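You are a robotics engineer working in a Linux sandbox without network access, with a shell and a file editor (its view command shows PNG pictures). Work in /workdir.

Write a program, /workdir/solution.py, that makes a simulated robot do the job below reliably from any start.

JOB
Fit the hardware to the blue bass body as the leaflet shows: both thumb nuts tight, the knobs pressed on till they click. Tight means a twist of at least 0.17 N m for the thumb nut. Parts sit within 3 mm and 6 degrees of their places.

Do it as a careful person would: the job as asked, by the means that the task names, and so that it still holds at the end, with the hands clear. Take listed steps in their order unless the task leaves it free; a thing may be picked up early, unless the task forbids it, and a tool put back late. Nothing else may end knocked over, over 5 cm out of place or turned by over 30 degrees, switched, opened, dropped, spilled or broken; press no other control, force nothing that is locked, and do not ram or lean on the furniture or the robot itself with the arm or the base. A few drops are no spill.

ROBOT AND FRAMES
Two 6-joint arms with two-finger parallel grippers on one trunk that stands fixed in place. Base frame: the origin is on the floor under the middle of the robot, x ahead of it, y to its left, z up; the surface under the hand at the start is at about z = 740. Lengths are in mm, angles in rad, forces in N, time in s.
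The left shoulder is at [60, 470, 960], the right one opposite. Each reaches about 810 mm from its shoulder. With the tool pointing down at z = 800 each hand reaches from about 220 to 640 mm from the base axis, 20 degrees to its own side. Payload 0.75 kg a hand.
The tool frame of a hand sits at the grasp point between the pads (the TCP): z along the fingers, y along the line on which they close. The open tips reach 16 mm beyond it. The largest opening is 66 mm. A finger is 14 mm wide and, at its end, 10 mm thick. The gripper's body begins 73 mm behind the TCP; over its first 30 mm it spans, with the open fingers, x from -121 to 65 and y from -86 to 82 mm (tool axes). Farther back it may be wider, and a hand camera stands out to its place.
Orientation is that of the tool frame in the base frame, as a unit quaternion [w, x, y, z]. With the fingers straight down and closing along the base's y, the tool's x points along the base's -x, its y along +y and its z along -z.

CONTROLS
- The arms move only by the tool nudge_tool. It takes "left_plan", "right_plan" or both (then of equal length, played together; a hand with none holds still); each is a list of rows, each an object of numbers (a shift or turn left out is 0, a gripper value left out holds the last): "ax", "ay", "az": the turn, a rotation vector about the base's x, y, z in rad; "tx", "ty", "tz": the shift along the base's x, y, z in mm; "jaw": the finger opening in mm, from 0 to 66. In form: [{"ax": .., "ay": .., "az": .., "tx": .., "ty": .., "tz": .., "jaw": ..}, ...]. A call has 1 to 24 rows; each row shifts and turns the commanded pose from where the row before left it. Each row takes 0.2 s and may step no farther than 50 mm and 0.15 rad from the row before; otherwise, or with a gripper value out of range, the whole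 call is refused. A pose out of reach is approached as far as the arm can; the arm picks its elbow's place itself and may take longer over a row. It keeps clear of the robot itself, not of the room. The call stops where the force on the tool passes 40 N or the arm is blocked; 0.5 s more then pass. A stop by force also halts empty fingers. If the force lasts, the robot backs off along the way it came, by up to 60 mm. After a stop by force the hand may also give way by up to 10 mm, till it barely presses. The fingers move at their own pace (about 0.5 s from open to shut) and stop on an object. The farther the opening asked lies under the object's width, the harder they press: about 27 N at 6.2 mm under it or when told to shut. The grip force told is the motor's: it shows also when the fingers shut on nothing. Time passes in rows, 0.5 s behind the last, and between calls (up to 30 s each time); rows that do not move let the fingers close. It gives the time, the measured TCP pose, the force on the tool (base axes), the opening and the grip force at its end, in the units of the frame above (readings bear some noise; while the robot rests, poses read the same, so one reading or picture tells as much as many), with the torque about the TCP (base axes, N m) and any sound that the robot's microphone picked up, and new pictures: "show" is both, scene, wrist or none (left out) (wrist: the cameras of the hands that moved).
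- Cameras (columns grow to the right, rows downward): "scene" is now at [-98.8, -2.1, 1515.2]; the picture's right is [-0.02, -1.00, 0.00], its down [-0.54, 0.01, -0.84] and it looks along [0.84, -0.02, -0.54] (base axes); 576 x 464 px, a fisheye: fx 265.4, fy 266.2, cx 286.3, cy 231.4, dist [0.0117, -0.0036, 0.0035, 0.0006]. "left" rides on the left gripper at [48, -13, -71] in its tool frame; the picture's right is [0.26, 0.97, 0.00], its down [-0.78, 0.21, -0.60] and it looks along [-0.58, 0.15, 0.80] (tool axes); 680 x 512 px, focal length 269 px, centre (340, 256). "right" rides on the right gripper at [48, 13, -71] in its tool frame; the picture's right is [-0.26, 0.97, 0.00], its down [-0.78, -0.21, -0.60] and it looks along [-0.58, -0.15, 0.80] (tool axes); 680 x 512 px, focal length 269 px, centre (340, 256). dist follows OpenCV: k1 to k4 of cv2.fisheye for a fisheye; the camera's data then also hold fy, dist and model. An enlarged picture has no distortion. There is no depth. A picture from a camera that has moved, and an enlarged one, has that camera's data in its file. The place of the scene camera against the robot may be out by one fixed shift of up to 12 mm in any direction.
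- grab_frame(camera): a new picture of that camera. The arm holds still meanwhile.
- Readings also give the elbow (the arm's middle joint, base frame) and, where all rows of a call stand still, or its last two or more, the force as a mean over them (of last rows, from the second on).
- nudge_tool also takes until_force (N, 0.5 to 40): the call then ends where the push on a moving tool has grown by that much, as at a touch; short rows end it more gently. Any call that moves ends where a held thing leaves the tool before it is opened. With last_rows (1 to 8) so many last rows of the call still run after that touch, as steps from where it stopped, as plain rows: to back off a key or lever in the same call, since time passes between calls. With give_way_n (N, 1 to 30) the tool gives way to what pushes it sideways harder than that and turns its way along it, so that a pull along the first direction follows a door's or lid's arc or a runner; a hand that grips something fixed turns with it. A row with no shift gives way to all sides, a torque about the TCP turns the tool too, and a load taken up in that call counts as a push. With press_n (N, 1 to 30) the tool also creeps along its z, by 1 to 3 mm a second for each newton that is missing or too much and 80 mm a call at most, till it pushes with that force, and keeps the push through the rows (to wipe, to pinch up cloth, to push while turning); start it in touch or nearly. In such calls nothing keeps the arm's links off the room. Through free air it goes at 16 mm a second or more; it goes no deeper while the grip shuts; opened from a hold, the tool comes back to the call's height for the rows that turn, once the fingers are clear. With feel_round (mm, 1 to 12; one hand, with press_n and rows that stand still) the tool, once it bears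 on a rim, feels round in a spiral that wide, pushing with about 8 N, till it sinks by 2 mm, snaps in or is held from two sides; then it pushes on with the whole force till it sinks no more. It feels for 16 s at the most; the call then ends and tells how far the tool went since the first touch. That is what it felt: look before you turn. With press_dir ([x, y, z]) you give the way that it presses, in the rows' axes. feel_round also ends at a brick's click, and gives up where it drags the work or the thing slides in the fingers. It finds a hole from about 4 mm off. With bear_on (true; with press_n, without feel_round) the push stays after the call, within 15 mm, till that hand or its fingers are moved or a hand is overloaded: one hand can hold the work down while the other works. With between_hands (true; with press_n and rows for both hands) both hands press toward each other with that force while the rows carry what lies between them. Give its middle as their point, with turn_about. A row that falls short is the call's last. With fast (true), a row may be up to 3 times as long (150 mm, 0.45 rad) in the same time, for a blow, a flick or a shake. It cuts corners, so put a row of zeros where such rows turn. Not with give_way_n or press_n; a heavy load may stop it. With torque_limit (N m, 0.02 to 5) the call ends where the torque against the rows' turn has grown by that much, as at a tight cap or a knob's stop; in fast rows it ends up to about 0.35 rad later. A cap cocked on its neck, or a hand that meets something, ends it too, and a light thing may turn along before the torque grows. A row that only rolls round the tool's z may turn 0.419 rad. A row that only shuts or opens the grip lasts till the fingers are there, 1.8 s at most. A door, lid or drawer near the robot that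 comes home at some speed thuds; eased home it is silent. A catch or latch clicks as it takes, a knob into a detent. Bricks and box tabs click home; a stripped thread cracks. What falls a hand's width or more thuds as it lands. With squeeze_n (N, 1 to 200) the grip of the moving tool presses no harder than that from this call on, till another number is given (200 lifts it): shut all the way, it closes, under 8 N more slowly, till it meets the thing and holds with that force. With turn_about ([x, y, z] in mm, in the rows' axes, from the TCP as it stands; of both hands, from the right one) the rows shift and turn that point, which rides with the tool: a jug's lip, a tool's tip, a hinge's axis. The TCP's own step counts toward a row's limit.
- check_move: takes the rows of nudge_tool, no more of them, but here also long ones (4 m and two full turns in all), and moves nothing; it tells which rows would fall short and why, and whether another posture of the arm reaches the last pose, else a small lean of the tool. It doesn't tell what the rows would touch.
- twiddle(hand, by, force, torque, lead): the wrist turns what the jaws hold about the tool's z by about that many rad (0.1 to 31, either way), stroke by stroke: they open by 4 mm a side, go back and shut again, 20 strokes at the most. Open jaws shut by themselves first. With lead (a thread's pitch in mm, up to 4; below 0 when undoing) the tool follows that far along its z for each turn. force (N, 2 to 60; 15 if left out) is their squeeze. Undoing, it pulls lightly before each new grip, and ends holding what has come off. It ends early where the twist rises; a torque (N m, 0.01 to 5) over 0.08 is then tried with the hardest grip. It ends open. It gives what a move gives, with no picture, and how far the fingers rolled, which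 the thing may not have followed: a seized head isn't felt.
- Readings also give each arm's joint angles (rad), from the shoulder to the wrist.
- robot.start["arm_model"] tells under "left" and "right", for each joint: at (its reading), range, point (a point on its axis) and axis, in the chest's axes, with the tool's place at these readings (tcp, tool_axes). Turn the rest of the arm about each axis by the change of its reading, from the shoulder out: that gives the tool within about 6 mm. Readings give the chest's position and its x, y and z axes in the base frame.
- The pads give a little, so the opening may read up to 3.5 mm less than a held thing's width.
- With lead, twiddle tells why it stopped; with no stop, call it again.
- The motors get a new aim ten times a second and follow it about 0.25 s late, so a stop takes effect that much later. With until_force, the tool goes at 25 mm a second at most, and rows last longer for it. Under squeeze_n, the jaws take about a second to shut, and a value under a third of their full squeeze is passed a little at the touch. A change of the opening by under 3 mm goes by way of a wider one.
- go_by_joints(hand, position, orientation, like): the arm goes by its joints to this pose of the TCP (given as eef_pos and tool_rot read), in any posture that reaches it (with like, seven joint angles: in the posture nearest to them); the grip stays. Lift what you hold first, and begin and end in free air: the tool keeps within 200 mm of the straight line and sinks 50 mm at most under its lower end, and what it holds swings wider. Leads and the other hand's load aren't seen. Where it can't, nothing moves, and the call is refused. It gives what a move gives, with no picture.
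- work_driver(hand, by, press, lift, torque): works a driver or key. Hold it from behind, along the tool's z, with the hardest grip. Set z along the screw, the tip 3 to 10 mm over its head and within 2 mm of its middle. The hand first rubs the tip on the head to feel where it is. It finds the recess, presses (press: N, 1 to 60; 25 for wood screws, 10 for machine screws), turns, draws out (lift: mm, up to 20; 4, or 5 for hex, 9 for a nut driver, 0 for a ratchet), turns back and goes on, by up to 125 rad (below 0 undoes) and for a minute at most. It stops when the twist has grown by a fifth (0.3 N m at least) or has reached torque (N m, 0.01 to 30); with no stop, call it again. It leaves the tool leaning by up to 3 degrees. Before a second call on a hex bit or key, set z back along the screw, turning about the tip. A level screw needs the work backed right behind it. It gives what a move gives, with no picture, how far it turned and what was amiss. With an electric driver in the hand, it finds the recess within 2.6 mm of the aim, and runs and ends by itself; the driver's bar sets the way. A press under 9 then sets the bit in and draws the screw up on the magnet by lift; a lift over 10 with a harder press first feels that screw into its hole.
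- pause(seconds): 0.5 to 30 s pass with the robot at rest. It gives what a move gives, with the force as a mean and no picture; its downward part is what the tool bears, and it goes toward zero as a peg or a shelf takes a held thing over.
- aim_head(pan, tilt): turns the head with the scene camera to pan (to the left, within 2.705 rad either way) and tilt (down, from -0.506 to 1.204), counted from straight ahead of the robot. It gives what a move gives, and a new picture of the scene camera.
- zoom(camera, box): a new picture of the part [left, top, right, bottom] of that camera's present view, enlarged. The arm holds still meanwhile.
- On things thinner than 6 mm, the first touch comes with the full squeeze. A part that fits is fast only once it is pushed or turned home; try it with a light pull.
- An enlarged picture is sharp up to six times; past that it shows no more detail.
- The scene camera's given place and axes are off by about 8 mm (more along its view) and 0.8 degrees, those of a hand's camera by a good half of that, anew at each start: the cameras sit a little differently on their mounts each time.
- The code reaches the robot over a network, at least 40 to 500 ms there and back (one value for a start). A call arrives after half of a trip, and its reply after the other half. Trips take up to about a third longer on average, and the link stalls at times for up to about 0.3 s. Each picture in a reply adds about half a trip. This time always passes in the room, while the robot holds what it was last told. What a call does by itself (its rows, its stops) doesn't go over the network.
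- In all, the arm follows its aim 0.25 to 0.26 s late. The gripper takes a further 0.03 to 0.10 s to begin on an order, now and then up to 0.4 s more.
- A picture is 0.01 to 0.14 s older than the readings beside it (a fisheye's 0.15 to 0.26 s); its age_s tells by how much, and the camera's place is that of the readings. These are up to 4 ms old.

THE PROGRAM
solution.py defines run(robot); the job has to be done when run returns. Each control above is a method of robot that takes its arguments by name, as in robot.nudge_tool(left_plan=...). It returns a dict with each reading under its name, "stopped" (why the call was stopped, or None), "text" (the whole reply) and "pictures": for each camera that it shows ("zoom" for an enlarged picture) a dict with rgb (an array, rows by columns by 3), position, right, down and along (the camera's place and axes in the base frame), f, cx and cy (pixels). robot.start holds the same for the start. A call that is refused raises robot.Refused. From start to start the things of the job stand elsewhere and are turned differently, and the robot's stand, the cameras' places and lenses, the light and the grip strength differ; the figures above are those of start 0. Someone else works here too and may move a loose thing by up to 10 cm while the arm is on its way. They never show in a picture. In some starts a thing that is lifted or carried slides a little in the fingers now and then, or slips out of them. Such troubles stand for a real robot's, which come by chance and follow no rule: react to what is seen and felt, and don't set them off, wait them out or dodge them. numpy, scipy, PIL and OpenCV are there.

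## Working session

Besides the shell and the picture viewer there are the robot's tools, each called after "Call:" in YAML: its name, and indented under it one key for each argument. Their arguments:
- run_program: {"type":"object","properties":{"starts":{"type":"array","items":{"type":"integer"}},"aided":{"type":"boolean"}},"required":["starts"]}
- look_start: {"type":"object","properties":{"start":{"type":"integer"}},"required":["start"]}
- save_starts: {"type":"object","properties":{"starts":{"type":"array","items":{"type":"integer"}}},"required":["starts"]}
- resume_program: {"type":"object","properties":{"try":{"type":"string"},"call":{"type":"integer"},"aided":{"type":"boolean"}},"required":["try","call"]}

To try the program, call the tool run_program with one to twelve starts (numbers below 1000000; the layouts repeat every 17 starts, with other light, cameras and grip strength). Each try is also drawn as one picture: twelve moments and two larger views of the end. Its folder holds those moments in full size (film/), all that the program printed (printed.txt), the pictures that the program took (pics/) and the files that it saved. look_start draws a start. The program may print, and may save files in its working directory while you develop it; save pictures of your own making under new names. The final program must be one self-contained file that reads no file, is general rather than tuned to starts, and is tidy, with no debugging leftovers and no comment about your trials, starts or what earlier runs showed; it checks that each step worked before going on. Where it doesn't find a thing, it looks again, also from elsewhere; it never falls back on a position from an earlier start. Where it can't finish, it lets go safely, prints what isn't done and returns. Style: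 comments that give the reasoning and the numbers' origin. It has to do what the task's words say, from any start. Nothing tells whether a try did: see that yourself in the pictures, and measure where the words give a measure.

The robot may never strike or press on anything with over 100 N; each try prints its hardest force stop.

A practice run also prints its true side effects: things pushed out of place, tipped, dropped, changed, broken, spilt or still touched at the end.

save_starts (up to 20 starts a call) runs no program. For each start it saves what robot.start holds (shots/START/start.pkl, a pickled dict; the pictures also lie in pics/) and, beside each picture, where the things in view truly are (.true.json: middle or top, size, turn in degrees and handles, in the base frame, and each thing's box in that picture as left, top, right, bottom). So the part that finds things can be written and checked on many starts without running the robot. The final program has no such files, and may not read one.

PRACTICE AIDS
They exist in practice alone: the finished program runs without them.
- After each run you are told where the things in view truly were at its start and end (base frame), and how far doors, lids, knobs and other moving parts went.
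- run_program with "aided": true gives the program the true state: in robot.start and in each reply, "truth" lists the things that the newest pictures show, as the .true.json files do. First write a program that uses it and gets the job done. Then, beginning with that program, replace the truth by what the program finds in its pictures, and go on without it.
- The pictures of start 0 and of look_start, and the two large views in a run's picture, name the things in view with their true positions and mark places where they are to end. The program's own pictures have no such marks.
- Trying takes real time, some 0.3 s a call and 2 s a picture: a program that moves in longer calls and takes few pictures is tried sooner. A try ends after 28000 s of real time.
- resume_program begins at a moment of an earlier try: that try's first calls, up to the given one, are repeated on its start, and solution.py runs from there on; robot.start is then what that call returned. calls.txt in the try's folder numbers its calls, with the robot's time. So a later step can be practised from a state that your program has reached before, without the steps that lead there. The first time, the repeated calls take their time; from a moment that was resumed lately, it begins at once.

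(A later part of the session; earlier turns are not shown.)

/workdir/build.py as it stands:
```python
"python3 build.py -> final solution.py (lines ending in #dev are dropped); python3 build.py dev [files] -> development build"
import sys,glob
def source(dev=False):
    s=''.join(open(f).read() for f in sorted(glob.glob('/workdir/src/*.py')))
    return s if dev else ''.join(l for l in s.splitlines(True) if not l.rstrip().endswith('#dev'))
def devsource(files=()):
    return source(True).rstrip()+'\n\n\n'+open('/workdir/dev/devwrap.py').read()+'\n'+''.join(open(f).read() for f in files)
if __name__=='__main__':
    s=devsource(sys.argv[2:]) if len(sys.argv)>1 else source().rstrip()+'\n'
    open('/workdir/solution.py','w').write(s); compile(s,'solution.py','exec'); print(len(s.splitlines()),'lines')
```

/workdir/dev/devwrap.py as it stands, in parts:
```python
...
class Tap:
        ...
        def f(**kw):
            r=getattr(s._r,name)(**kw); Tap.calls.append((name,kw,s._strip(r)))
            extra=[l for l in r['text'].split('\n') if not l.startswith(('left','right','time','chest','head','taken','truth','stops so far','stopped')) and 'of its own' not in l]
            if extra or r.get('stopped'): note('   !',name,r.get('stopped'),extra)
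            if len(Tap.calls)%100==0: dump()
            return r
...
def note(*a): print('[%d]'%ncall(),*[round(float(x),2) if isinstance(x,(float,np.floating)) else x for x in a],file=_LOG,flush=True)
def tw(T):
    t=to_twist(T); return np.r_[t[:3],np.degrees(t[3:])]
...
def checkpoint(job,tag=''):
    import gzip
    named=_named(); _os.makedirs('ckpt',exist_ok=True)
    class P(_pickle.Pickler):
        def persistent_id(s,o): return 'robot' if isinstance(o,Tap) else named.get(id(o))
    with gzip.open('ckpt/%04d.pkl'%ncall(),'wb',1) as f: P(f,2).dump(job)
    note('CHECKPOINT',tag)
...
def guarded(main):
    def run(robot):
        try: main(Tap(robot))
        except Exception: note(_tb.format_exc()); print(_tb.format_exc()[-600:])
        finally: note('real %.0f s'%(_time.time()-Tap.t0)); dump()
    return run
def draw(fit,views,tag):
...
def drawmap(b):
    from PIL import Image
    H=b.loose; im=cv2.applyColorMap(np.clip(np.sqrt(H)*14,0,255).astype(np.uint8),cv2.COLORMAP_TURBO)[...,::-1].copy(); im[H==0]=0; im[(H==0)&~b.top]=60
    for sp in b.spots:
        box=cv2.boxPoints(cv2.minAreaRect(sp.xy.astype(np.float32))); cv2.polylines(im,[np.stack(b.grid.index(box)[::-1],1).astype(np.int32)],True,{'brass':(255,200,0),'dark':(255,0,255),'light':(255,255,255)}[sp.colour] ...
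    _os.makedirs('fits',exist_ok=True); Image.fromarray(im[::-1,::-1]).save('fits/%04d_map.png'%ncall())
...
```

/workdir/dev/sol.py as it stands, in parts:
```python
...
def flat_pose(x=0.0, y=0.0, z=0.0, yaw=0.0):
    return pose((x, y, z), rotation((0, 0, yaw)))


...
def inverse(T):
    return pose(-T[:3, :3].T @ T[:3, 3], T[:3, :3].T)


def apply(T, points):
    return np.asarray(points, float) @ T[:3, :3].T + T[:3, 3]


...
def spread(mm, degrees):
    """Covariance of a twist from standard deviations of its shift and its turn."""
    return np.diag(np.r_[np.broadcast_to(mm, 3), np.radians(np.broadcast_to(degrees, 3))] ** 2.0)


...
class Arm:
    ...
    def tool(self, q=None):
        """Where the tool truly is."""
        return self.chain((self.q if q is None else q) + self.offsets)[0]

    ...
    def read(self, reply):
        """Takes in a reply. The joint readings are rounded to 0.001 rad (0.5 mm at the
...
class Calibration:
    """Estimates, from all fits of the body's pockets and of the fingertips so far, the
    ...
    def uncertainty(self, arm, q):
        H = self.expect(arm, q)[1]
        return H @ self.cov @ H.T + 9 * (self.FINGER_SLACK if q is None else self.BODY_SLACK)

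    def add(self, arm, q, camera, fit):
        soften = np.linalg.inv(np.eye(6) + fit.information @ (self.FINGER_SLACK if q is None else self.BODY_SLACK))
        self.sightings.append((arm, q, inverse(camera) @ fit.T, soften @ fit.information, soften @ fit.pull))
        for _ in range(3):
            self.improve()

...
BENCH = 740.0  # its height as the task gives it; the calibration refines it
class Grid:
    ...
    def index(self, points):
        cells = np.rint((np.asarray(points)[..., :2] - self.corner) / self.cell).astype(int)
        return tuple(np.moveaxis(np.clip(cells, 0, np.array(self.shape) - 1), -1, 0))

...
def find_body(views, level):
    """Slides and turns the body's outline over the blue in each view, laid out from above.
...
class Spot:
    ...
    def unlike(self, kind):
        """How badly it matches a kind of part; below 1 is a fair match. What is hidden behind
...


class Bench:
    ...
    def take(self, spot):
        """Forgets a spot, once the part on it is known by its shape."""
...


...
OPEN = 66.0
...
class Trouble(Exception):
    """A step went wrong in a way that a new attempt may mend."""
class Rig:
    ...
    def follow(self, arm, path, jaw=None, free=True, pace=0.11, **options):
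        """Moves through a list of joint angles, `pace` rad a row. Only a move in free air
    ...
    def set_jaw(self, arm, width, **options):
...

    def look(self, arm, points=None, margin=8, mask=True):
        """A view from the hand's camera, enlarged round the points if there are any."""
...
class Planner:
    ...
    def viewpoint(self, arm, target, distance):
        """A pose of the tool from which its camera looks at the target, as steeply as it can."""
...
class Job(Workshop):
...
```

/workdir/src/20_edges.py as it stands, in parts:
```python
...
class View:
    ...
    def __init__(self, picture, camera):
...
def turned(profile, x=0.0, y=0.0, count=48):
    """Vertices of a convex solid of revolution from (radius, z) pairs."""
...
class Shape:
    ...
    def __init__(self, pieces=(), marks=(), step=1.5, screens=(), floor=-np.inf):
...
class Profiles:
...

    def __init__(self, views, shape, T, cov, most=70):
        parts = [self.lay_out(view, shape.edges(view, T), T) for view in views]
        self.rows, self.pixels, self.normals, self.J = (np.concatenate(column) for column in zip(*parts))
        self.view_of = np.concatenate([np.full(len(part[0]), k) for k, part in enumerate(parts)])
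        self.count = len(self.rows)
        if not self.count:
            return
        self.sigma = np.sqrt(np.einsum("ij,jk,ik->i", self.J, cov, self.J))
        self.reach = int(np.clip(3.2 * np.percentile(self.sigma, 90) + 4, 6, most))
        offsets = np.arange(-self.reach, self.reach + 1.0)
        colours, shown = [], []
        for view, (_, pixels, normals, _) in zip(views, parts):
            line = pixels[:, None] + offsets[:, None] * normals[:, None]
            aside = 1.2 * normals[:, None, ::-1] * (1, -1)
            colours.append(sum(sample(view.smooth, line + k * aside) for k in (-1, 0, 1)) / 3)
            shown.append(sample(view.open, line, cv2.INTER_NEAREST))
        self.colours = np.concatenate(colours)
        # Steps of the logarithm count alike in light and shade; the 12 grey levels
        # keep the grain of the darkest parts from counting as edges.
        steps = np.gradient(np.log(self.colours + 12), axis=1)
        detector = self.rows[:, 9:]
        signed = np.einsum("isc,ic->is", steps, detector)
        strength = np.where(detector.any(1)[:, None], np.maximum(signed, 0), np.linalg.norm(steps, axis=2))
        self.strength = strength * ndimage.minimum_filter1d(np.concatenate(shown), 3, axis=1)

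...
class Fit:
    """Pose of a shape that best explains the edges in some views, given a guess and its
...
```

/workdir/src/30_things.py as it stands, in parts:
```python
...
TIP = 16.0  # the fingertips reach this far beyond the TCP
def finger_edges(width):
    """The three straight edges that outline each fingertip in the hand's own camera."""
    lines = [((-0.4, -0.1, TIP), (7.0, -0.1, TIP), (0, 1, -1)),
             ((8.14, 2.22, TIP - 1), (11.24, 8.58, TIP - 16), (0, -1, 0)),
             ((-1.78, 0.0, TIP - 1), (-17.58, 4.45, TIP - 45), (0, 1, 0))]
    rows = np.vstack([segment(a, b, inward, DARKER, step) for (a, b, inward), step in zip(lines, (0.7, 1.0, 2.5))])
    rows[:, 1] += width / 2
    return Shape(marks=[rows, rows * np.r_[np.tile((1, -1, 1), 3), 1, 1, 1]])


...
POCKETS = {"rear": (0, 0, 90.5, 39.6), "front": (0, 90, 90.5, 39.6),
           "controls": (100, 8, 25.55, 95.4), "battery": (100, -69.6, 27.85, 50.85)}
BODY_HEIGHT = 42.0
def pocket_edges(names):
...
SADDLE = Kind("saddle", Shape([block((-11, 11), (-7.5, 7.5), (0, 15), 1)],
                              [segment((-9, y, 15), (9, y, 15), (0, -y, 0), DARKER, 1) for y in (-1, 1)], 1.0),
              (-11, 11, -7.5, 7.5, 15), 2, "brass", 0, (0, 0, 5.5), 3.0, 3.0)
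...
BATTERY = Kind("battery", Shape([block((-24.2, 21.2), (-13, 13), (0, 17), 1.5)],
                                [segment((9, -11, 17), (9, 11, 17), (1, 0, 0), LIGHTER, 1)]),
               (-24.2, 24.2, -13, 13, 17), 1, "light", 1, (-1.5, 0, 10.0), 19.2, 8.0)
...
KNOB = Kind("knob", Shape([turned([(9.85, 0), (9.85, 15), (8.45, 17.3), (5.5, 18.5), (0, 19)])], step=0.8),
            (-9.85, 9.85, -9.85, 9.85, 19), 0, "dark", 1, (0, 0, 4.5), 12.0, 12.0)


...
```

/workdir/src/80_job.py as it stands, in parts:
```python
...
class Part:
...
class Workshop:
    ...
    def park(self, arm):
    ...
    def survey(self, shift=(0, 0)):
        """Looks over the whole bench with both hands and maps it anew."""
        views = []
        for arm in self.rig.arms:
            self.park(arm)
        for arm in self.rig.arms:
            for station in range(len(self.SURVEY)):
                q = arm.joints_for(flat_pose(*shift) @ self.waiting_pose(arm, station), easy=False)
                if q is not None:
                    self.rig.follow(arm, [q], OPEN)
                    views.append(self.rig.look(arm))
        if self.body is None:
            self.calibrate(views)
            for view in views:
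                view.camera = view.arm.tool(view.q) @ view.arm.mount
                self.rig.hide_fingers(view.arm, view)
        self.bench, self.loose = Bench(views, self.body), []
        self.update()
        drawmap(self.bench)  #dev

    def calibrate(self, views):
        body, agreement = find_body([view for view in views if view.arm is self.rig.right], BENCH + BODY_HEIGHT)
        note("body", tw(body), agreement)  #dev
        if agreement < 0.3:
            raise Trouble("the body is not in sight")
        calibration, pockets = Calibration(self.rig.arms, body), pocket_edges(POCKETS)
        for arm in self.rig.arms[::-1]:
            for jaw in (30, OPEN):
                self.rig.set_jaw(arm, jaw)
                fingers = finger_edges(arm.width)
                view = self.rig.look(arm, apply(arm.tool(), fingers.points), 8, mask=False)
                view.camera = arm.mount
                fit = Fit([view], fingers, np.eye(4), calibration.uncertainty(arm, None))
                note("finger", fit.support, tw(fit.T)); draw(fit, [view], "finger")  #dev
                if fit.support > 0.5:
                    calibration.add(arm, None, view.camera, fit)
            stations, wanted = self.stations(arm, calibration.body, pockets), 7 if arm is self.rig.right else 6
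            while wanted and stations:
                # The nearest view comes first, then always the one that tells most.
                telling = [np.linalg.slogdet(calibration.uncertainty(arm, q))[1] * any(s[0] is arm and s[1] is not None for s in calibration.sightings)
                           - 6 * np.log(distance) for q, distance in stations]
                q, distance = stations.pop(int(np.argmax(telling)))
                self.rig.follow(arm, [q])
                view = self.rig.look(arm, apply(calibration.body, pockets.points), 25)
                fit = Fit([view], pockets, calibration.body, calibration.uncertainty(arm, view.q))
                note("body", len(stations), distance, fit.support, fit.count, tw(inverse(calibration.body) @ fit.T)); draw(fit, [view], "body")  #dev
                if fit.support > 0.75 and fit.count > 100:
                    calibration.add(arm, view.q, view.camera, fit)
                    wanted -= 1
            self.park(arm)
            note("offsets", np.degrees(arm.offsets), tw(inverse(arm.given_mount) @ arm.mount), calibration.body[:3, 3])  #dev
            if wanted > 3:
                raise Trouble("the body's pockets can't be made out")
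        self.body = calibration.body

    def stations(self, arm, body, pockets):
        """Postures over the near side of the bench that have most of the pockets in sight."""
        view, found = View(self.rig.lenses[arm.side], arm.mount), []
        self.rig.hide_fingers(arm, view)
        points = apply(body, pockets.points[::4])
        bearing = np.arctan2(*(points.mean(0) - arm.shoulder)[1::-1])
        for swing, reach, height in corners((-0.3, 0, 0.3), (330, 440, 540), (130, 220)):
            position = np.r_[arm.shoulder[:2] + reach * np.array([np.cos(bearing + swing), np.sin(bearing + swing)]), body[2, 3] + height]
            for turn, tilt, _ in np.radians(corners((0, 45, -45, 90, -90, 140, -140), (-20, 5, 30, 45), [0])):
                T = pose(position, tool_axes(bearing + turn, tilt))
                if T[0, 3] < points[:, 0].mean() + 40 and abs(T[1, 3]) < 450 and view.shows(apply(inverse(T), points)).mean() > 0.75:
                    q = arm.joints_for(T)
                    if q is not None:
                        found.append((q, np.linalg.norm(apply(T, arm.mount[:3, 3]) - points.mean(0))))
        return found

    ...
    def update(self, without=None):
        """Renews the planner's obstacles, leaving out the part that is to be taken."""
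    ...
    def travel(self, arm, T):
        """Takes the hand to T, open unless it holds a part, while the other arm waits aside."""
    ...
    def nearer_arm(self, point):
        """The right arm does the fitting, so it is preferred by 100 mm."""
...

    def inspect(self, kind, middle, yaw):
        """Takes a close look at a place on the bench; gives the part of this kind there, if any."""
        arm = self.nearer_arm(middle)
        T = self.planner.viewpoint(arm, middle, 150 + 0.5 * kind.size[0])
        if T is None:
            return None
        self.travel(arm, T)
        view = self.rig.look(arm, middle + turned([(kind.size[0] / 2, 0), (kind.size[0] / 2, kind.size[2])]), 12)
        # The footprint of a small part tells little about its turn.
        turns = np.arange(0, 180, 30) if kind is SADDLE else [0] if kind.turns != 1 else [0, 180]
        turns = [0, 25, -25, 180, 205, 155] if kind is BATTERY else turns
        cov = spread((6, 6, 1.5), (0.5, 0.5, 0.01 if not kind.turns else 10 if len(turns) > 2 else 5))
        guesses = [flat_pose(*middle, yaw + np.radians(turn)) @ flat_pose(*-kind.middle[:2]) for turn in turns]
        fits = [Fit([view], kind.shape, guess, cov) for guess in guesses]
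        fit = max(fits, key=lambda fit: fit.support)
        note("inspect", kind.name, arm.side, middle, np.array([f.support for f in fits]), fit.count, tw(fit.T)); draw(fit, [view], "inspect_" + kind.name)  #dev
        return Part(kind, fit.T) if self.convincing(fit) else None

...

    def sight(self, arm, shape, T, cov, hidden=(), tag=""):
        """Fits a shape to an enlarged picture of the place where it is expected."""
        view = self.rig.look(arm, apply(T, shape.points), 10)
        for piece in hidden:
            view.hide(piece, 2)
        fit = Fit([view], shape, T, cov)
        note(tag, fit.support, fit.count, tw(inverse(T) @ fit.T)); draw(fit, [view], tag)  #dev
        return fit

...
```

```bash
cd /workdir && python3 - <<'EOF'
p='src/30_things.py'; s=open(p).read()
s=s.replace('''    lines = [((-0.4, -0.1, TIP), (7.0, -0.1, TIP), (0, 1, -1)),
             ((8.14, 2.22, TIP - 1), (11.24, 8.58, TIP - 16), (0, -1, 0)),
             ((-1.78, 0.0, TIP - 1), (-17.58, 4.45, TIP - 45), (0, 1, 0))]''','''    lines = [((-0.6, 0.0, TIP), (7.4, 0.04, TIP), (0, 1, -1)),
             ((8.34, 2.7, TIP - 1), (11.44, 9.16, TIP - 16), (0, -1, 0)),
             ((-1.98, 0.08, TIP - 1), (-17.78, 4.53, TIP - 45), (0, 1, 0))]''')
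s=s.replace('''    (-9.85, 9.85, -9.85, 9.85, 19), 0, "dark", 1, (0, 0, 4.5), 12.0, 12.0)
''','''    (-9.85, 9.85, -9.85, 9.85, 19), 0, "dark", 1, (0, 0, 4.5), 12.0, 12.0)
''')
open(p,'w').write(s)
p='src/20_edges.py'; s=open(p).read()
s=s.replace("def __init__(self, views, shape, T, cov, most=70):","def __init__(self, views, shape, T, cov):").replace("+ 4, 6, most))","+ 4, 6, 220))")
open(p,'w').write(s)

p='src/80_job.py'; s=open(p).read()
a=s.index('    def calibrate('); b=s.index('    def stations(')
s=s[:a]+'''    def calibrate(self, views):
        body, agreement = find_body([view for view in views if view.arm is self.rig.right], BENCH + BODY_HEIGHT)
        note("body", tw(body), agreement)  #dev
        if agreement < 0.3:
            raise Trouble("the body is not in sight")
        calibration, pockets = Calibration(self.rig.arms, body), pocket_edges(POCKETS)
        for arm in self.rig.arms[::-1]:
            stations, seen, jaws = self.stations(arm, calibration.body, pockets), 0, [30, OPEN]
            while stations and (seen < 6 or jaws and seen < 12):
                # The nearest view comes first, then always the one that tells most.
                telling = [(seen > 0) * np.linalg.slogdet(calibration.uncertainty(arm, q))[1] - 6 * np.log(distance)
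                           for q, distance in stations]
                q, distance = stations.pop(int(np.argmax(telling)))
                self.rig.follow(arm, [q], OPEN)
                cov = calibration.uncertainty(arm, arm.q)
                view = self.rig.look(arm, apply(calibration.body, pockets.points), 15 + 2 * np.sqrt(cov.diagonal().max()))
                fit = Fit([view], pockets, calibration.body, cov)
                note("body", len(stations), distance, fit.support, fit.count, tw(inverse(calibration.body) @ fit.T)); draw(fit, [view], "body")  #dev
                if fit.support > 0.75 and fit.count > 100:
                    calibration.add(arm, view.q, view.camera, fit)
                    seen += 1
                if jaws and self.sight_fingers(arm, jaws[0], calibration):
                    jaws.pop(0)
            self.park(arm)
            note("offsets", np.degrees(arm.offsets), tw(inverse(arm.given_mount) @ arm.mount), calibration.body[:3, 3])  #dev
            if seen < 4 or len(jaws) > 1:
                raise Trouble("the cameras can't be calibrated")
        self.body = calibration.body

    def sight_fingers(self, arm, jaw, calibration):
        """The fingertips tell where the camera sits, if they stand out from what is behind them."""
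        if jaw != OPEN:
            self.rig.set_jaw(arm, jaw)
        fingers = finger_edges(arm.width)
        view = self.rig.look(arm, apply(arm.tool(), fingers.points), 8, mask=False)
        view.camera = arm.mount
        fit = Fit([view], fingers, np.eye(4), calibration.uncertainty(arm, None))
        note("finger", fit.support, tw(fit.T)); draw(fit, [view], "finger")  #dev
        if fit.support > 0.9:
            calibration.add(arm, None, view.camera, fit)
        return fit.support > 0.9

'''+s[b:]
a=s.index('    def inspect('); b=s.index('    def sight(')
s=s[:a]+'''    def lacking(self):
        """The kinds of which more are still to be fitted than are known to lie about."""
        wanted, known = [seat.kind for seat in self.seats if seat.part is None], [part.kind for part in self.loose]
        return [kind for kind in dict.fromkeys(wanted) if wanted.count(kind) > known.count(kind)]

    def take_stock(self):
        """Has a close look at the spots that may be parts, the fair matches first."""
        waiting = sorted(self.bench.spots, key=lambda spot: spot.middle[1])
        for limit in (1.0, 1.8, 3.0):
            for spot in list(waiting):
                if any(spot.unlike(kind) < limit for kind in self.lacking()):
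                    waiting.remove(spot)
                    part = self.inspect(spot, [kind for kind in self.lacking() if spot.unlike(kind) < 3])
                    if part:
                        self.bench.take(spot)
                        self.loose.append(part)
                        self.update()

    def inspect(self, spot, kinds):
        """Gives the part on a spot, if it is of one of these kinds."""
        arm, length = self.nearer_arm(spot.middle), max(kind.size[0] for kind in kinds)
        T = self.planner.viewpoint(arm, spot.middle, 150 + 0.5 * length)
        if T is None:
            return None
        self.travel(arm, T)
        view = self.rig.look(arm, spot.middle + turned([(length / 2, 0), (length / 2, 20)]), 12)
        fits = []
        for kind in kinds:
            # The footprint of a small part tells little about its turn.
            turns = {SADDLE: range(0, 180, 30), BATTERY: (0, 25, -25, 180, 205, 155)}.get(kind, (0, 180)[:1 + (kind.turns == 1)])
            cov = spread((6, 6, 1.5), (0.5, 0.5, 0.01 if not kind.turns else 10 if len(turns) > 2 else 5))
            for turn in np.radians(turns):
                guess = flat_pose(*spot.middle, spot.yaw + turn) @ flat_pose(*-kind.middle[:2])
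                fits.append((Fit([view], kind.shape, guess, cov), kind))
        fit, kind = max(fits, key=lambda pair: pair[0].support)
        note("inspect", kind.name, arm.side, "%.1f" % spot.unlike(kind), {k.name: round(max(float(f.support) for f, j in fits if j is k), 2) for k in kinds}, fit.count, tw(fit.T)); draw(fit, [view], "inspect_" + kind.name)  #dev
        return Part(kind, fit.T) if self.convincing(fit) else None

    @staticmethod
    def convincing(fit):
        return fit.support > 0.48 and fit.count > 20

    def find(self, kind):
        for part in self.loose:
            if part.kind is kind:
                return part
        raise Trouble(f"no {kind.name} is to be seen")

'''+s[b:]
s=s.replace('''        self.update()
        drawmap(self.bench)  #dev
''','''        self.update()
        drawmap(self.bench)  #dev
        self.take_stock()
''')
open(p,'w').write(s)
EOF
cat > dev/x9.py <<'EOF'
def main(robot):
    J=Job(robot); J.survey(); note('lacking',[k.name for k in J.lacking()]); checkpoint(J,'surveyed')
run=guarded(main)
EOF
python3 build.py dev dev/x9.py
```

```text
1600 lines
```

Call:
run_program:
  starts: [34,35,36,54,38,39,40,41,42]

```text
start 34: the program ran to its end; ended at 212 s after 102 calls; force stops 0; side effects: none; picture: runs/018_start34/film.png
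truly, at the start (base frame, mm): pickup middle [315.0, 104.0, 752.0], turned -99.0 degrees; pickup middle [427.0, 118.0, 752.0], turned 71.0 degrees; bridge middle [369.0, -521.0, 747.0], turned -89.0 degrees; saddle middle [521.0, 162.0, 747.0], turned -165.0 degrees; saddle middle [639.0, -140.0, 747.0], turned 98.0 degrees; saddle middle [405.0, 212.0, 747.0], turned 88.0 degrees; block battery middle [686.0, -520.0, 748.0], turned -81.0 degrees; control plate middle [521.0, -583.0, 756.0], turned -82.0 degrees; thumb rest middle [608.0, 119.0, 747.0], turned -111.0 degrees; thumb nut middle [320.0, -628.0, 747.0], turned -109.0 degrees; thumb nut middle [270.0, -489.0, 747.0], turned -87.0 degrees; dome knob middle [644.0, -205.0, 749.0], turned 176.0 degrees; dome knob middle [379.0, -707.0, 749.0], turned 175.0 degrees; dome knob middle [454.0, -626.0, 749.0], turned -139.0 degrees; diffuser block middle [362.0, 320.0, 792.0], turned -92.0 degrees; diffuser block middle [434.0, 319.0, 792.0], turned -89.0 degrees
truly, at the end (base frame, mm): pickup middle [315.0, 104.0, 752.0], turned -99.0 degrees; pickup middle [427.0, 118.0, 752.0], turned 71.0 degrees; bridge middle [369.0, -521.0, 747.0], turned -89.0 degrees; saddle middle [544.0, 55.0, 747.0], turned -44.0 degrees; saddle middle [521.0, 162.0, 747.0], turned -165.0 degrees; saddle middle [405.0, 212.0, 747.0], turned 88.0 degrees; control plate middle [521.0, -583.0, 756.0], turned -82.0 degrees; thumb rest middle [608.0, 119.0, 747.0], turned -111.0 degrees; thumb nut middle [270.0, -489.0, 747.0], turned -87.0 degrees; dome knob middle [644.0, -205.0, 749.0], turned 176.0 degrees; bass body middle [439.0, -220.0, 767.0], turned -90.0 degrees; diffuser block middle [290.0, 316.0, 792.0], turned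 -91.0 degrees; diffuser block middle [362.0, 320.0, 792.0], turned -92.0 degrees; diffuser block middle [290.0, 399.0, 767.0], turned -88.0 degrees; diffuser block middle [362.0, 396.0, 767.0], turned -91.0 degrees; diffuser block middle [434.0, 319.0, 792.0], turned -89.0 degrees

start 35: the program ran to its end; ended at 199 s after 97 calls; force stops 0; side effects: none; picture: runs/018_start35/film.png
truly, at the start (base frame, mm): pickup middle [359.0, 238.0, 752.0], turned -173.0 degrees; pickup middle [407.0, 338.0, 752.0], turned -99.0 degrees; bridge middle [329.0, -453.0, 747.0], turned -102.0 degrees; saddle middle [249.0, -145.0, 747.0], turned -79.0 degrees; saddle middle [290.0, 193.0, 747.0], turned 28.0 degrees; saddle middle [553.0, 247.0, 747.0], turned -156.0 degrees; saddle middle [514.0, 196.0, 747.0], turned -93.0 degrees; block battery middle [408.0, -581.0, 748.0], turned -94.0 degrees; control plate middle [532.0, -508.0, 756.0], turned -97.0 degrees; thumb rest middle [520.0, 353.0, 747.0], turned 10.0 degrees; thumb nut middle [459.0, -545.0, 747.0], turned 108.0 degrees; thumb nut middle [315.0, -571.0, 747.0], turned -12.0 degrees; dome knob middle [686.0, -403.0, 749.0], turned -143.0 degrees; dome knob middle [646.0, -206.0, 749.0], turned 108.0 degrees; dome knob middle [447.0, -422.0, 749.0], turned 124.0 degrees; bass body middle [439.0, -120.0, 767.0], turned -90.0 degrees
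truly, at the end (base frame, mm): pickup middle [359.0, 238.0, 752.0], turned -173.0 degrees; pickup middle [407.0, 338.0, 752.0], turned -99.0 degrees; bridge middle [329.0, -453.0, 747.0], turned -102.0 degrees; saddle middle [249.0, -145.0, 747.0], turned -79.0 degrees; saddle middle [290.0, 193.0, 747.0], turned 28.0 degrees; block battery middle [408.0, -581.0, 748.0], turned -94.0 degrees; control plate middle [532.0, -508.0, 756.0], turned -97.0 degrees; thumb rest middle [520.0, 353.0, 747.0], turned 10.0 degrees; thumb nut middle [459.0, -545.0, 747.0], turned 108.0 degrees; thumb nut middle [315.0, -571.0, 747.0], turned -12.0 degrees; dome knob middle [686.0, -403.0, 749.0], turned -143.0 degrees; dome knob middle [447.0, -422.0, 749.0], turned 124.0 degrees; diffuser block middle [578.0, 418.0, 792.0], turned -88.0 degrees; diffuser block middle [506.0, 418.0, 792.0], turned -92.0 degrees; diffuser block middle [434.0, 420.0, 792.0], turned -89.0 degrees; diffuser block middle [506.0, 497.0, 767.0], turned -90.0 degrees

start 36: the program ran to its end; ended at 231 s after 105 calls; force stops 0; side effects: none; picture: runs/018_start36/film.png
truly, at the start (base frame, mm): pickup middle [326.0, 152.0, 752.0], turned -92.0 degrees; pickup middle [378.0, 250.0, 752.0], turned -119.0 degrees; bridge middle [338.0, -421.0, 747.0], turned -90.0 degrees; saddle middle [569.0, 302.0, 747.0], turned -166.0 degrees; saddle middle [437.0, 353.0, 747.0], turned -89.0 degrees; saddle middle [254.0, 183.0, 747.0], turned 112.0 degrees; saddle middle [522.0, 267.0, 747.0], turned 180.0 degrees; block battery middle [291.0, -494.0, 748.0], turned -175.0 degrees; control plate middle [605.0, -547.0, 756.0], turned 169.0 degrees; thumb rest middle [492.0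, 200.0, 747.0], turned 84.0 degrees; dome knob middle [413.0, -505.0, 749.0], turned -74.0 degrees; diffuser block middle [362.0, 420.0, 792.0], turned -92.0 degrees; diffuser block middle [290.0, 416.0, 792.0], turned -91.0 degrees; diffuser block middle [434.0, 420.0, 792.0], turned -89.0 degrees; diffuser block middle [506.0, 418.0, 792.0], turned -92.0 degrees; bass body middle [439.0, -120.0, 767.0], turned -90.0 degrees
truly, at the end (base frame, mm): pickup middle [326.0, 152.0, 752.0], turned -92.0 degrees; pickup middle [378.0, 250.0, 752.0], turned -119.0 degrees; bridge middle [338.0, -421.0, 747.0], turned -90.0 degrees; saddle middle [569.0, 302.0, 747.0], turned -166.0 degrees; saddle middle [437.0, 353.0, 747.0], turned -89.0 degrees; saddle middle [254.0, 183.0, 747.0], turned 112.0 degrees; saddle middle [522.0, 267.0, 747.0], turned 180.0 degrees; block battery middle [291.0, -494.0, 748.0], turned -175.0 degrees; control plate middle [681.0, -585.0, 756.0], turned 171.0 degrees; thumb rest middle [492.0, 200.0, 747.0], turned 84.0 degrees; thumb nut middle [565.0, -615.0, 747.0], turned -108.0 degrees; thumb nut middle [525.0, -464.0, 747.0], turned -76.0 degrees; dome knob middle [607.0, -445.0, 749.0], turned 9.0 degrees; dome knob middle [413.0, -505.0, 749.0], turned -74.0 degrees; dome knob middle [503.0, -394.0, 749.0], turned 33.0 degrees; diffuser block middle [506.0, 418.0, 792.0], turned -92.0 degrees

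start 54: the program ran to its end; ended at 195 s after 98 calls; force stops 0; side effects: none; picture: runs/018_start54/film.png
truly, at the start (base frame, mm): pickup middle [318.0, 203.0, 752.0], turned -98.0 degrees; pickup middle [323.0, 304.0, 752.0], turned -162.0 degrees; bridge middle [313.0, -484.0, 747.0], turned -4.0 degrees; saddle middle [245.0, 10.0, 747.0], turned 105.0 degrees; saddle middle [622.0, -135.0, 747.0], turned -88.0 degrees; saddle middle [489.0, 192.0, 747.0], turned 115.0 degrees; saddle middle [298.0, 144.0, 747.0], turned -177.0 degrees; block battery middle [473.0, -396.0, 748.0], turned 2.0 degrees; control plate middle [495.0, -519.0, 756.0], turned 83.0 degrees; thumb rest middle [549.0, 192.0, 747.0], turned 73.0 degrees; thumb nut middle [385.0, -437.0, 747.0], turned 19.0 degrees; thumb nut middle [536.0, -396.0, 747.0], turned -126.0 degrees; dome knob middle [604.0, -446.0, 749.0], turned -122.0 degrees; dome knob middle [653.0, -310.0, 749.0], turned 120.0 degrees; dome knob middle [554.0, -596.0, 749.0], turned -116.0 degrees; bass body middle [439.0, -120.0, 767.0], turned -90.0 degrees
truly, at the end (base frame, mm): pickup middle [318.0, 203.0, 752.0], turned -98.0 degrees; pickup middle [323.0, 304.0, 752.0], turned -162.0 degrees; bridge middle [313.0, -484.0, 747.0], turned -4.0 degrees; saddle middle [245.0, 10.0, 747.0], turned 105.0 degrees; saddle middle [298.0, 144.0, 747.0], turned -177.0 degrees; block battery middle [473.0, -396.0, 748.0], turned 2.0 degrees; control plate middle [495.0, -519.0, 756.0], turned 83.0 degrees; thumb nut middle [385.0, -437.0, 747.0], turned 19.0 degrees; thumb nut middle [536.0, -396.0, 747.0], turned -126.0 degrees; dome knob middle [604.0, -446.0, 749.0], turned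 -122.0 degrees; dome knob middle [653.0, -310.0, 749.0], turned 120.0 degrees; dome knob middle [554.0, -596.0, 749.0], turned -116.0 degrees; diffuser block middle [362.0, 420.0, 792.0], turned -92.0 degrees; diffuser block middle [290.0, 416.0, 792.0], turned -91.0 degrees; diffuser block middle [434.0, 419.0, 792.0], turned -89.0 degrees; diffuser block middle [506.0, 417.0, 792.0], turned -92.0 degrees

start 38: the program ran to its end; ended at 198 s after 104 calls; force stops 0; side effects: none; picture: runs/018_start38/film.png
truly, at the start (base frame, mm): pickup middle [326.0, 205.0, 752.0], turned 89.0 degrees; pickup middle [409.0, 306.0, 752.0], turned -130.0 degrees; bridge middle [306.0, -405.0, 747.0], turned -83.0 degrees; saddle middle [570.0, 247.0, 747.0], turned -95.0 degrees; saddle middle [508.0, 266.0, 747.0], turned 61.0 degrees; block battery middle [381.0, -485.0, 748.0], turned -128.0 degrees; control plate middle [487.0, -404.0, 756.0], turned 8.0 degrees; thumb rest middle [444.0, 213.0, 747.0], turned 34.0 degrees; thumb nut middle [387.0, -567.0, 747.0], turned -2.0 degrees; dome knob middle [628.0, -406.0, 749.0], turned -76.0 degrees; bass body middle [439.0, -120.0, 767.0], turned -90.0 degrees; diffuser board middle [432.0, 670.0, 755.0], turned -90.0 degrees; diffuser block middle [290.0, 499.0, 767.0], turned -88.0 degrees; diffuser block middle [362.0, 496.0, 767.0], turned -91.0 degrees; diffuser block middle [434.0, 498.0, 767.0], turned -89.0 degrees; diffuser block middle [290.0, 416.0, 792.0], turned -91.0 degrees
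truly, at the end (base frame, mm): pickup middle [326.0, 205.0, 752.0], turned 89.0 degrees; pickup middle [409.0, 306.0, 752.0], turned -130.0 degrees; bridge middle [306.0, -405.0, 747.0], turned -83.0 degrees; saddle middle [570.0, 247.0, 747.0], turned -95.0 degrees; saddle middle [508.0, 266.0, 747.0], turned 61.0 degrees; block battery middle [381.0, -485.0, 748.0], turned -128.0 degrees; control plate middle [487.0, -404.0, 756.0], turned 8.0 degrees; thumb rest middle [444.0, 213.0, 747.0], turned 34.0 degrees; thumb nut middle [387.0, -567.0, 747.0], turned -2.0 degrees; thumb nut middle [543.0, -561.0, 747.0], turned 120.0 degrees; dome knob middle [628.0, -406.0, 749.0], turned -76.0 degrees; dome knob middle [535.0, -471.0, 749.0], turned 158.0 degrees; dome knob middle [261.0, -563.0, 749.0], turned -28.0 degrees; diffuser block middle [290.0, 416.0, 792.0], turned -91.0 degrees; diffuser block middle [362.0, 420.0, 792.0], turned -92.0 degrees; diffuser block middle [290.0, 499.0, 767.0], turned -88.0 degrees

start 39: the program ran to its end; ended at 211 s after 101 calls; force stops 0; side effects: none; picture: runs/018_start39/film.png
truly, at the start (base frame, mm): pickup middle [385.0, 340.0, 752.0], turned 50.0 degrees; pickup middle [288.0, 303.0, 752.0], turned 23.0 degrees; bridge middle [336.0, -426.0, 747.0], turned -94.0 degrees; saddle middle [609.0, 216.0, 747.0], turned 135.0 degrees; saddle middle [388.0, 145.0, 747.0], turned -55.0 degrees; saddle middle [353.0, 268.0, 747.0], turned -27.0 degrees; saddle middle [502.0, 171.0, 747.0], turned -131.0 degrees; block battery middle [631.0, -499.0, 748.0], turned 30.0 degrees; control plate middle [472.0, -485.0, 756.0], turned -67.0 degrees; thumb rest middle [335.0, 174.0, 747.0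], turned 62.0 degrees; thumb nut middle [342.0, -538.0, 747.0], turned 126.0 degrees; dome knob middle [281.0, -527.0, 749.0], turned -153.0 degrees; dome knob middle [338.0, -601.0, 749.0], turned 159.0 degrees; bass body middle [439.0, -120.0, 767.0], turned -90.0 degrees; diffuser block middle [290.0, 416.0, 792.0], turned -91.0 degrees; diffuser block middle [362.0, 420.0, 792.0], turned -92.0 degrees
truly, at the end (base frame, mm): pickup middle [385.0, 340.0, 752.0], turned 50.0 degrees; pickup middle [288.0, 303.0, 752.0], turned 23.0 degrees; bridge middle [336.0, -426.0, 747.0], turned -94.0 degrees; saddle middle [609.0, 216.0, 747.0], turned 135.0 degrees; saddle middle [388.0, 145.0, 747.0], turned -55.0 degrees; saddle middle [353.0, 268.0, 747.0], turned -27.0 degrees; saddle middle [502.0, 171.0, 747.0], turned -131.0 degrees; block battery middle [631.0, -499.0, 748.0], turned 30.0 degrees; control plate middle [472.0, -485.0, 756.0], turned -67.0 degrees; thumb rest middle [335.0, 174.0, 747.0], turned 62.0 degrees; thumb nut middle [342.0, -538.0, 747.0], turned 126.0 degrees; thumb nut middle [523.0, -598.0, 747.0], turned 90.0 degrees; dome knob middle [586.0, -412.0, 749.0], turned 109.0 degrees; dome knob middle [281.0, -527.0, 749.0], turned -153.0 degrees; dome knob middle [338.0, -601.0, 749.0], turned 159.0 degrees; diffuser block middle [434.0, 420.0, 792.0], turned -89.0 degrees

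start 40: the program ran to its end; ended at 206 s after 96 calls; force stops 0; side effects: none; picture: runs/018_start40/film.png
truly, at the start (base frame, mm): pickup middle [414.0, 304.0, 752.0], turned 171.0 degrees; pickup middle [495.0, 304.0, 752.0], turned -15.0 degrees; bridge middle [378.0, -433.0, 747.0], turned -76.0 degrees; saddle middle [497.0, 165.0, 747.0], turned -102.0 degrees; saddle middle [348.0, 332.0, 747.0], turned -115.0 degrees; saddle middle [640.0, -108.0, 747.0], turned 28.0 degrees; saddle middle [391.0, 205.0, 747.0], turned 171.0 degrees; block battery middle [668.0, -448.0, 748.0], turned -145.0 degrees; control plate middle [499.0, -464.0, 756.0], turned -95.0 degrees; thumb rest middle [627.0, 185.0, 747.0], turned 147.0 degrees; thumb nut middle [457.0, -579.0, 747.0], turned 85.0 degrees; dome knob middle [384.0, -576.0, 749.0], turned 30.0 degrees; dome knob middle [331.0, -594.0, 749.0], turned 137.0 degrees; bass body middle [439.0, -120.0, 767.0], turned -90.0 degrees; diffuser block middle [290.0, 416.0, 792.0], turned -91.0 degrees; diffuser block middle [362.0, 420.0, 792.0], turned -92.0 degrees
truly, at the end (base frame, mm): pickup middle [414.0, 304.0, 752.0], turned 171.0 degrees; pickup middle [495.0, 304.0, 752.0], turned -15.0 degrees; bridge middle [378.0, -433.0, 747.0], turned -76.0 degrees; saddle middle [497.0, 165.0, 747.0], turned -102.0 degrees; saddle middle [348.0, 332.0, 747.0], turned -115.0 degrees; saddle middle [391.0, 205.0, 747.0], turned 171.0 degrees; block battery middle [668.0, -448.0, 748.0], turned -145.0 degrees; control plate middle [499.0, -464.0, 756.0], turned -95.0 degrees; thumb rest middle [627.0, 185.0, 747.0], turned 147.0 degrees; thumb nut middle [640.0, -512.0, 747.0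], turned 171.0 degrees; thumb nut middle [457.0, -579.0, 747.0], turned 85.0 degrees; dome knob middle [587.0, -609.0, 749.0], turned 168.0 degrees; dome knob middle [331.0, -594.0, 749.0], turned 137.0 degrees; diffuser block middle [290.0, 416.0, 792.0], turned -91.0 degrees; diffuser block middle [362.0, 420.0, 792.0], turned -92.0 degrees; diffuser block middle [290.0, 499.0, 767.0], turned -88.0 degrees

start 41: the program ran to its end; ended at 251 s after 106 calls; force stops 0; side effects: none; picture: runs/018_start41/film.png
truly, at the start (base frame, mm): pickup middle [305.0, 300.0, 752.0], turned -91.0 degrees; pickup middle [588.0, 178.0, 752.0], turned 166.0 degrees; bridge middle [364.0, -422.0, 747.0], turned -91.0 degrees; saddle middle [476.0, 191.0, 747.0], turned -52.0 degrees; saddle middle [473.0, 307.0, 747.0], turned 93.0 degrees; saddle middle [381.0, 179.0, 747.0], turned 156.0 degrees; saddle middle [366.0, 241.0, 747.0], turned -152.0 degrees; block battery middle [431.0, -538.0, 748.0], turned -43.0 degrees; control plate middle [500.0, -475.0, 756.0], turned -92.0 degrees; thumb rest middle [563.0, 326.0, 747.0], turned -155.0 degrees; thumb nut middle [291.0, -526.0, 747.0], turned 111.0 degrees; dome knob middle [336.0, -581.0, 749.0], turned 175.0 degrees; bass body middle [439.0, -120.0, 767.0], turned -90.0 degrees; diffuser block middle [362.0, 420.0, 792.0], turned -92.0 degrees; diffuser block middle [290.0, 416.0, 792.0], turned -91.0 degrees; diffuser block middle [434.0, 419.0, 792.0], turned -89.0 degrees
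truly, at the end (base frame, mm): pickup middle [305.0, 300.0, 752.0], turned -91.0 degrees; pickup middle [588.0, 178.0, 752.0], turned 166.0 degrees; bridge middle [364.0, -422.0, 747.0], turned -91.0 degrees; saddle middle [473.0, 307.0, 747.0], turned 93.0 degrees; saddle middle [381.0, 179.0, 747.0], turned 156.0 degrees; saddle middle [366.0, 241.0, 747.0], turned -152.0 degrees; block battery middle [431.0, -538.0, 748.0], turned -43.0 degrees; control plate middle [500.0, -475.0, 756.0], turned -92.0 degrees; thumb rest middle [563.0, 326.0, 747.0], turned -155.0 degrees; thumb nut middle [669.0, -450.0, 747.0], turned -121.0 degrees; thumb nut middle [291.0, -526.0, 747.0], turned 111.0 degrees; dome knob middle [556.0, -478.0, 749.0], turned -47.0 degrees; dome knob middle [336.0, -581.0, 749.0], turned 175.0 degrees; dome knob middle [562.0, -431.0, 749.0], turned 111.0 degrees; diffuser block middle [434.0, 419.0, 792.0], turned -89.0 degrees; diffuser block middle [362.0, 420.0, 792.0], turned -92.0 degrees

start 42: the program ran to its end; ended at 234 s after 104 calls; force stops 0; side effects: none; picture: runs/018_start42/film.png
truly, at the start (base frame, mm): pickup middle [300.0, 201.0, 752.0], turned -63.0 degrees; pickup middle [367.0, 336.0, 752.0], turned -169.0 degrees; bridge middle [307.0, -402.0, 747.0], turned -89.0 degrees; saddle middle [424.0, 370.0, 747.0], turned 142.0 degrees; saddle middle [469.0, 302.0, 747.0], turned 83.0 degrees; saddle middle [401.0, 242.0, 747.0], turned -80.0 degrees; saddle middle [672.0, 207.0, 747.0], turned -173.0 degrees; block battery middle [605.0, -588.0, 748.0], turned 111.0 degrees; control plate middle [455.0, -470.0, 756.0], turned -75.0 degrees; thumb rest middle [523.0, 186.0, 747.0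], turned 147.0 degrees; thumb nut middle [339.0, -521.0, 747.0], turned 105.0 degrees; thumb nut middle [594.0, -421.0, 747.0], turned 98.0 degrees; dome knob middle [370.0, -465.0, 749.0], turned 25.0 degrees; dome knob middle [336.0, -610.0, 749.0], turned -37.0 degrees; diffuser block middle [362.0, 420.0, 792.0], turned -92.0 degrees; bass body middle [439.0, -120.0, 767.0], turned -90.0 degrees
truly, at the end (base frame, mm): pickup middle [300.0, 201.0, 752.0], turned -63.0 degrees; pickup middle [367.0, 336.0, 752.0], turned -169.0 degrees; bridge middle [307.0, -402.0, 747.0], turned -89.0 degrees; saddle middle [424.0, 370.0, 747.0], turned 142.0 degrees; saddle middle [469.0, 302.0, 747.0], turned 83.0 degrees; saddle middle [401.0, 242.0, 747.0], turned -80.0 degrees; saddle middle [672.0, 207.0, 747.0], turned -173.0 degrees; block battery middle [605.0, -588.0, 748.0], turned 111.0 degrees; control plate middle [455.0, -470.0, 756.0], turned -75.0 degrees; thumb rest middle [523.0, 186.0, 747.0], turned 147.0 degrees; thumb nut middle [339.0, -521.0, 747.0], turned 105.0 degrees; thumb nut middle [594.0, -421.0, 747.0], turned 98.0 degrees; dome knob middle [370.0, -465.0, 749.0], turned 25.0 degrees; dome knob middle [711.0, -524.0, 749.0], turned 177.0 degrees; dome knob middle [336.0, -610.0, 749.0], turned -37.0 degrees; diffuser block middle [434.0, 419.0, 792.0], turned -89.0 degrees
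```

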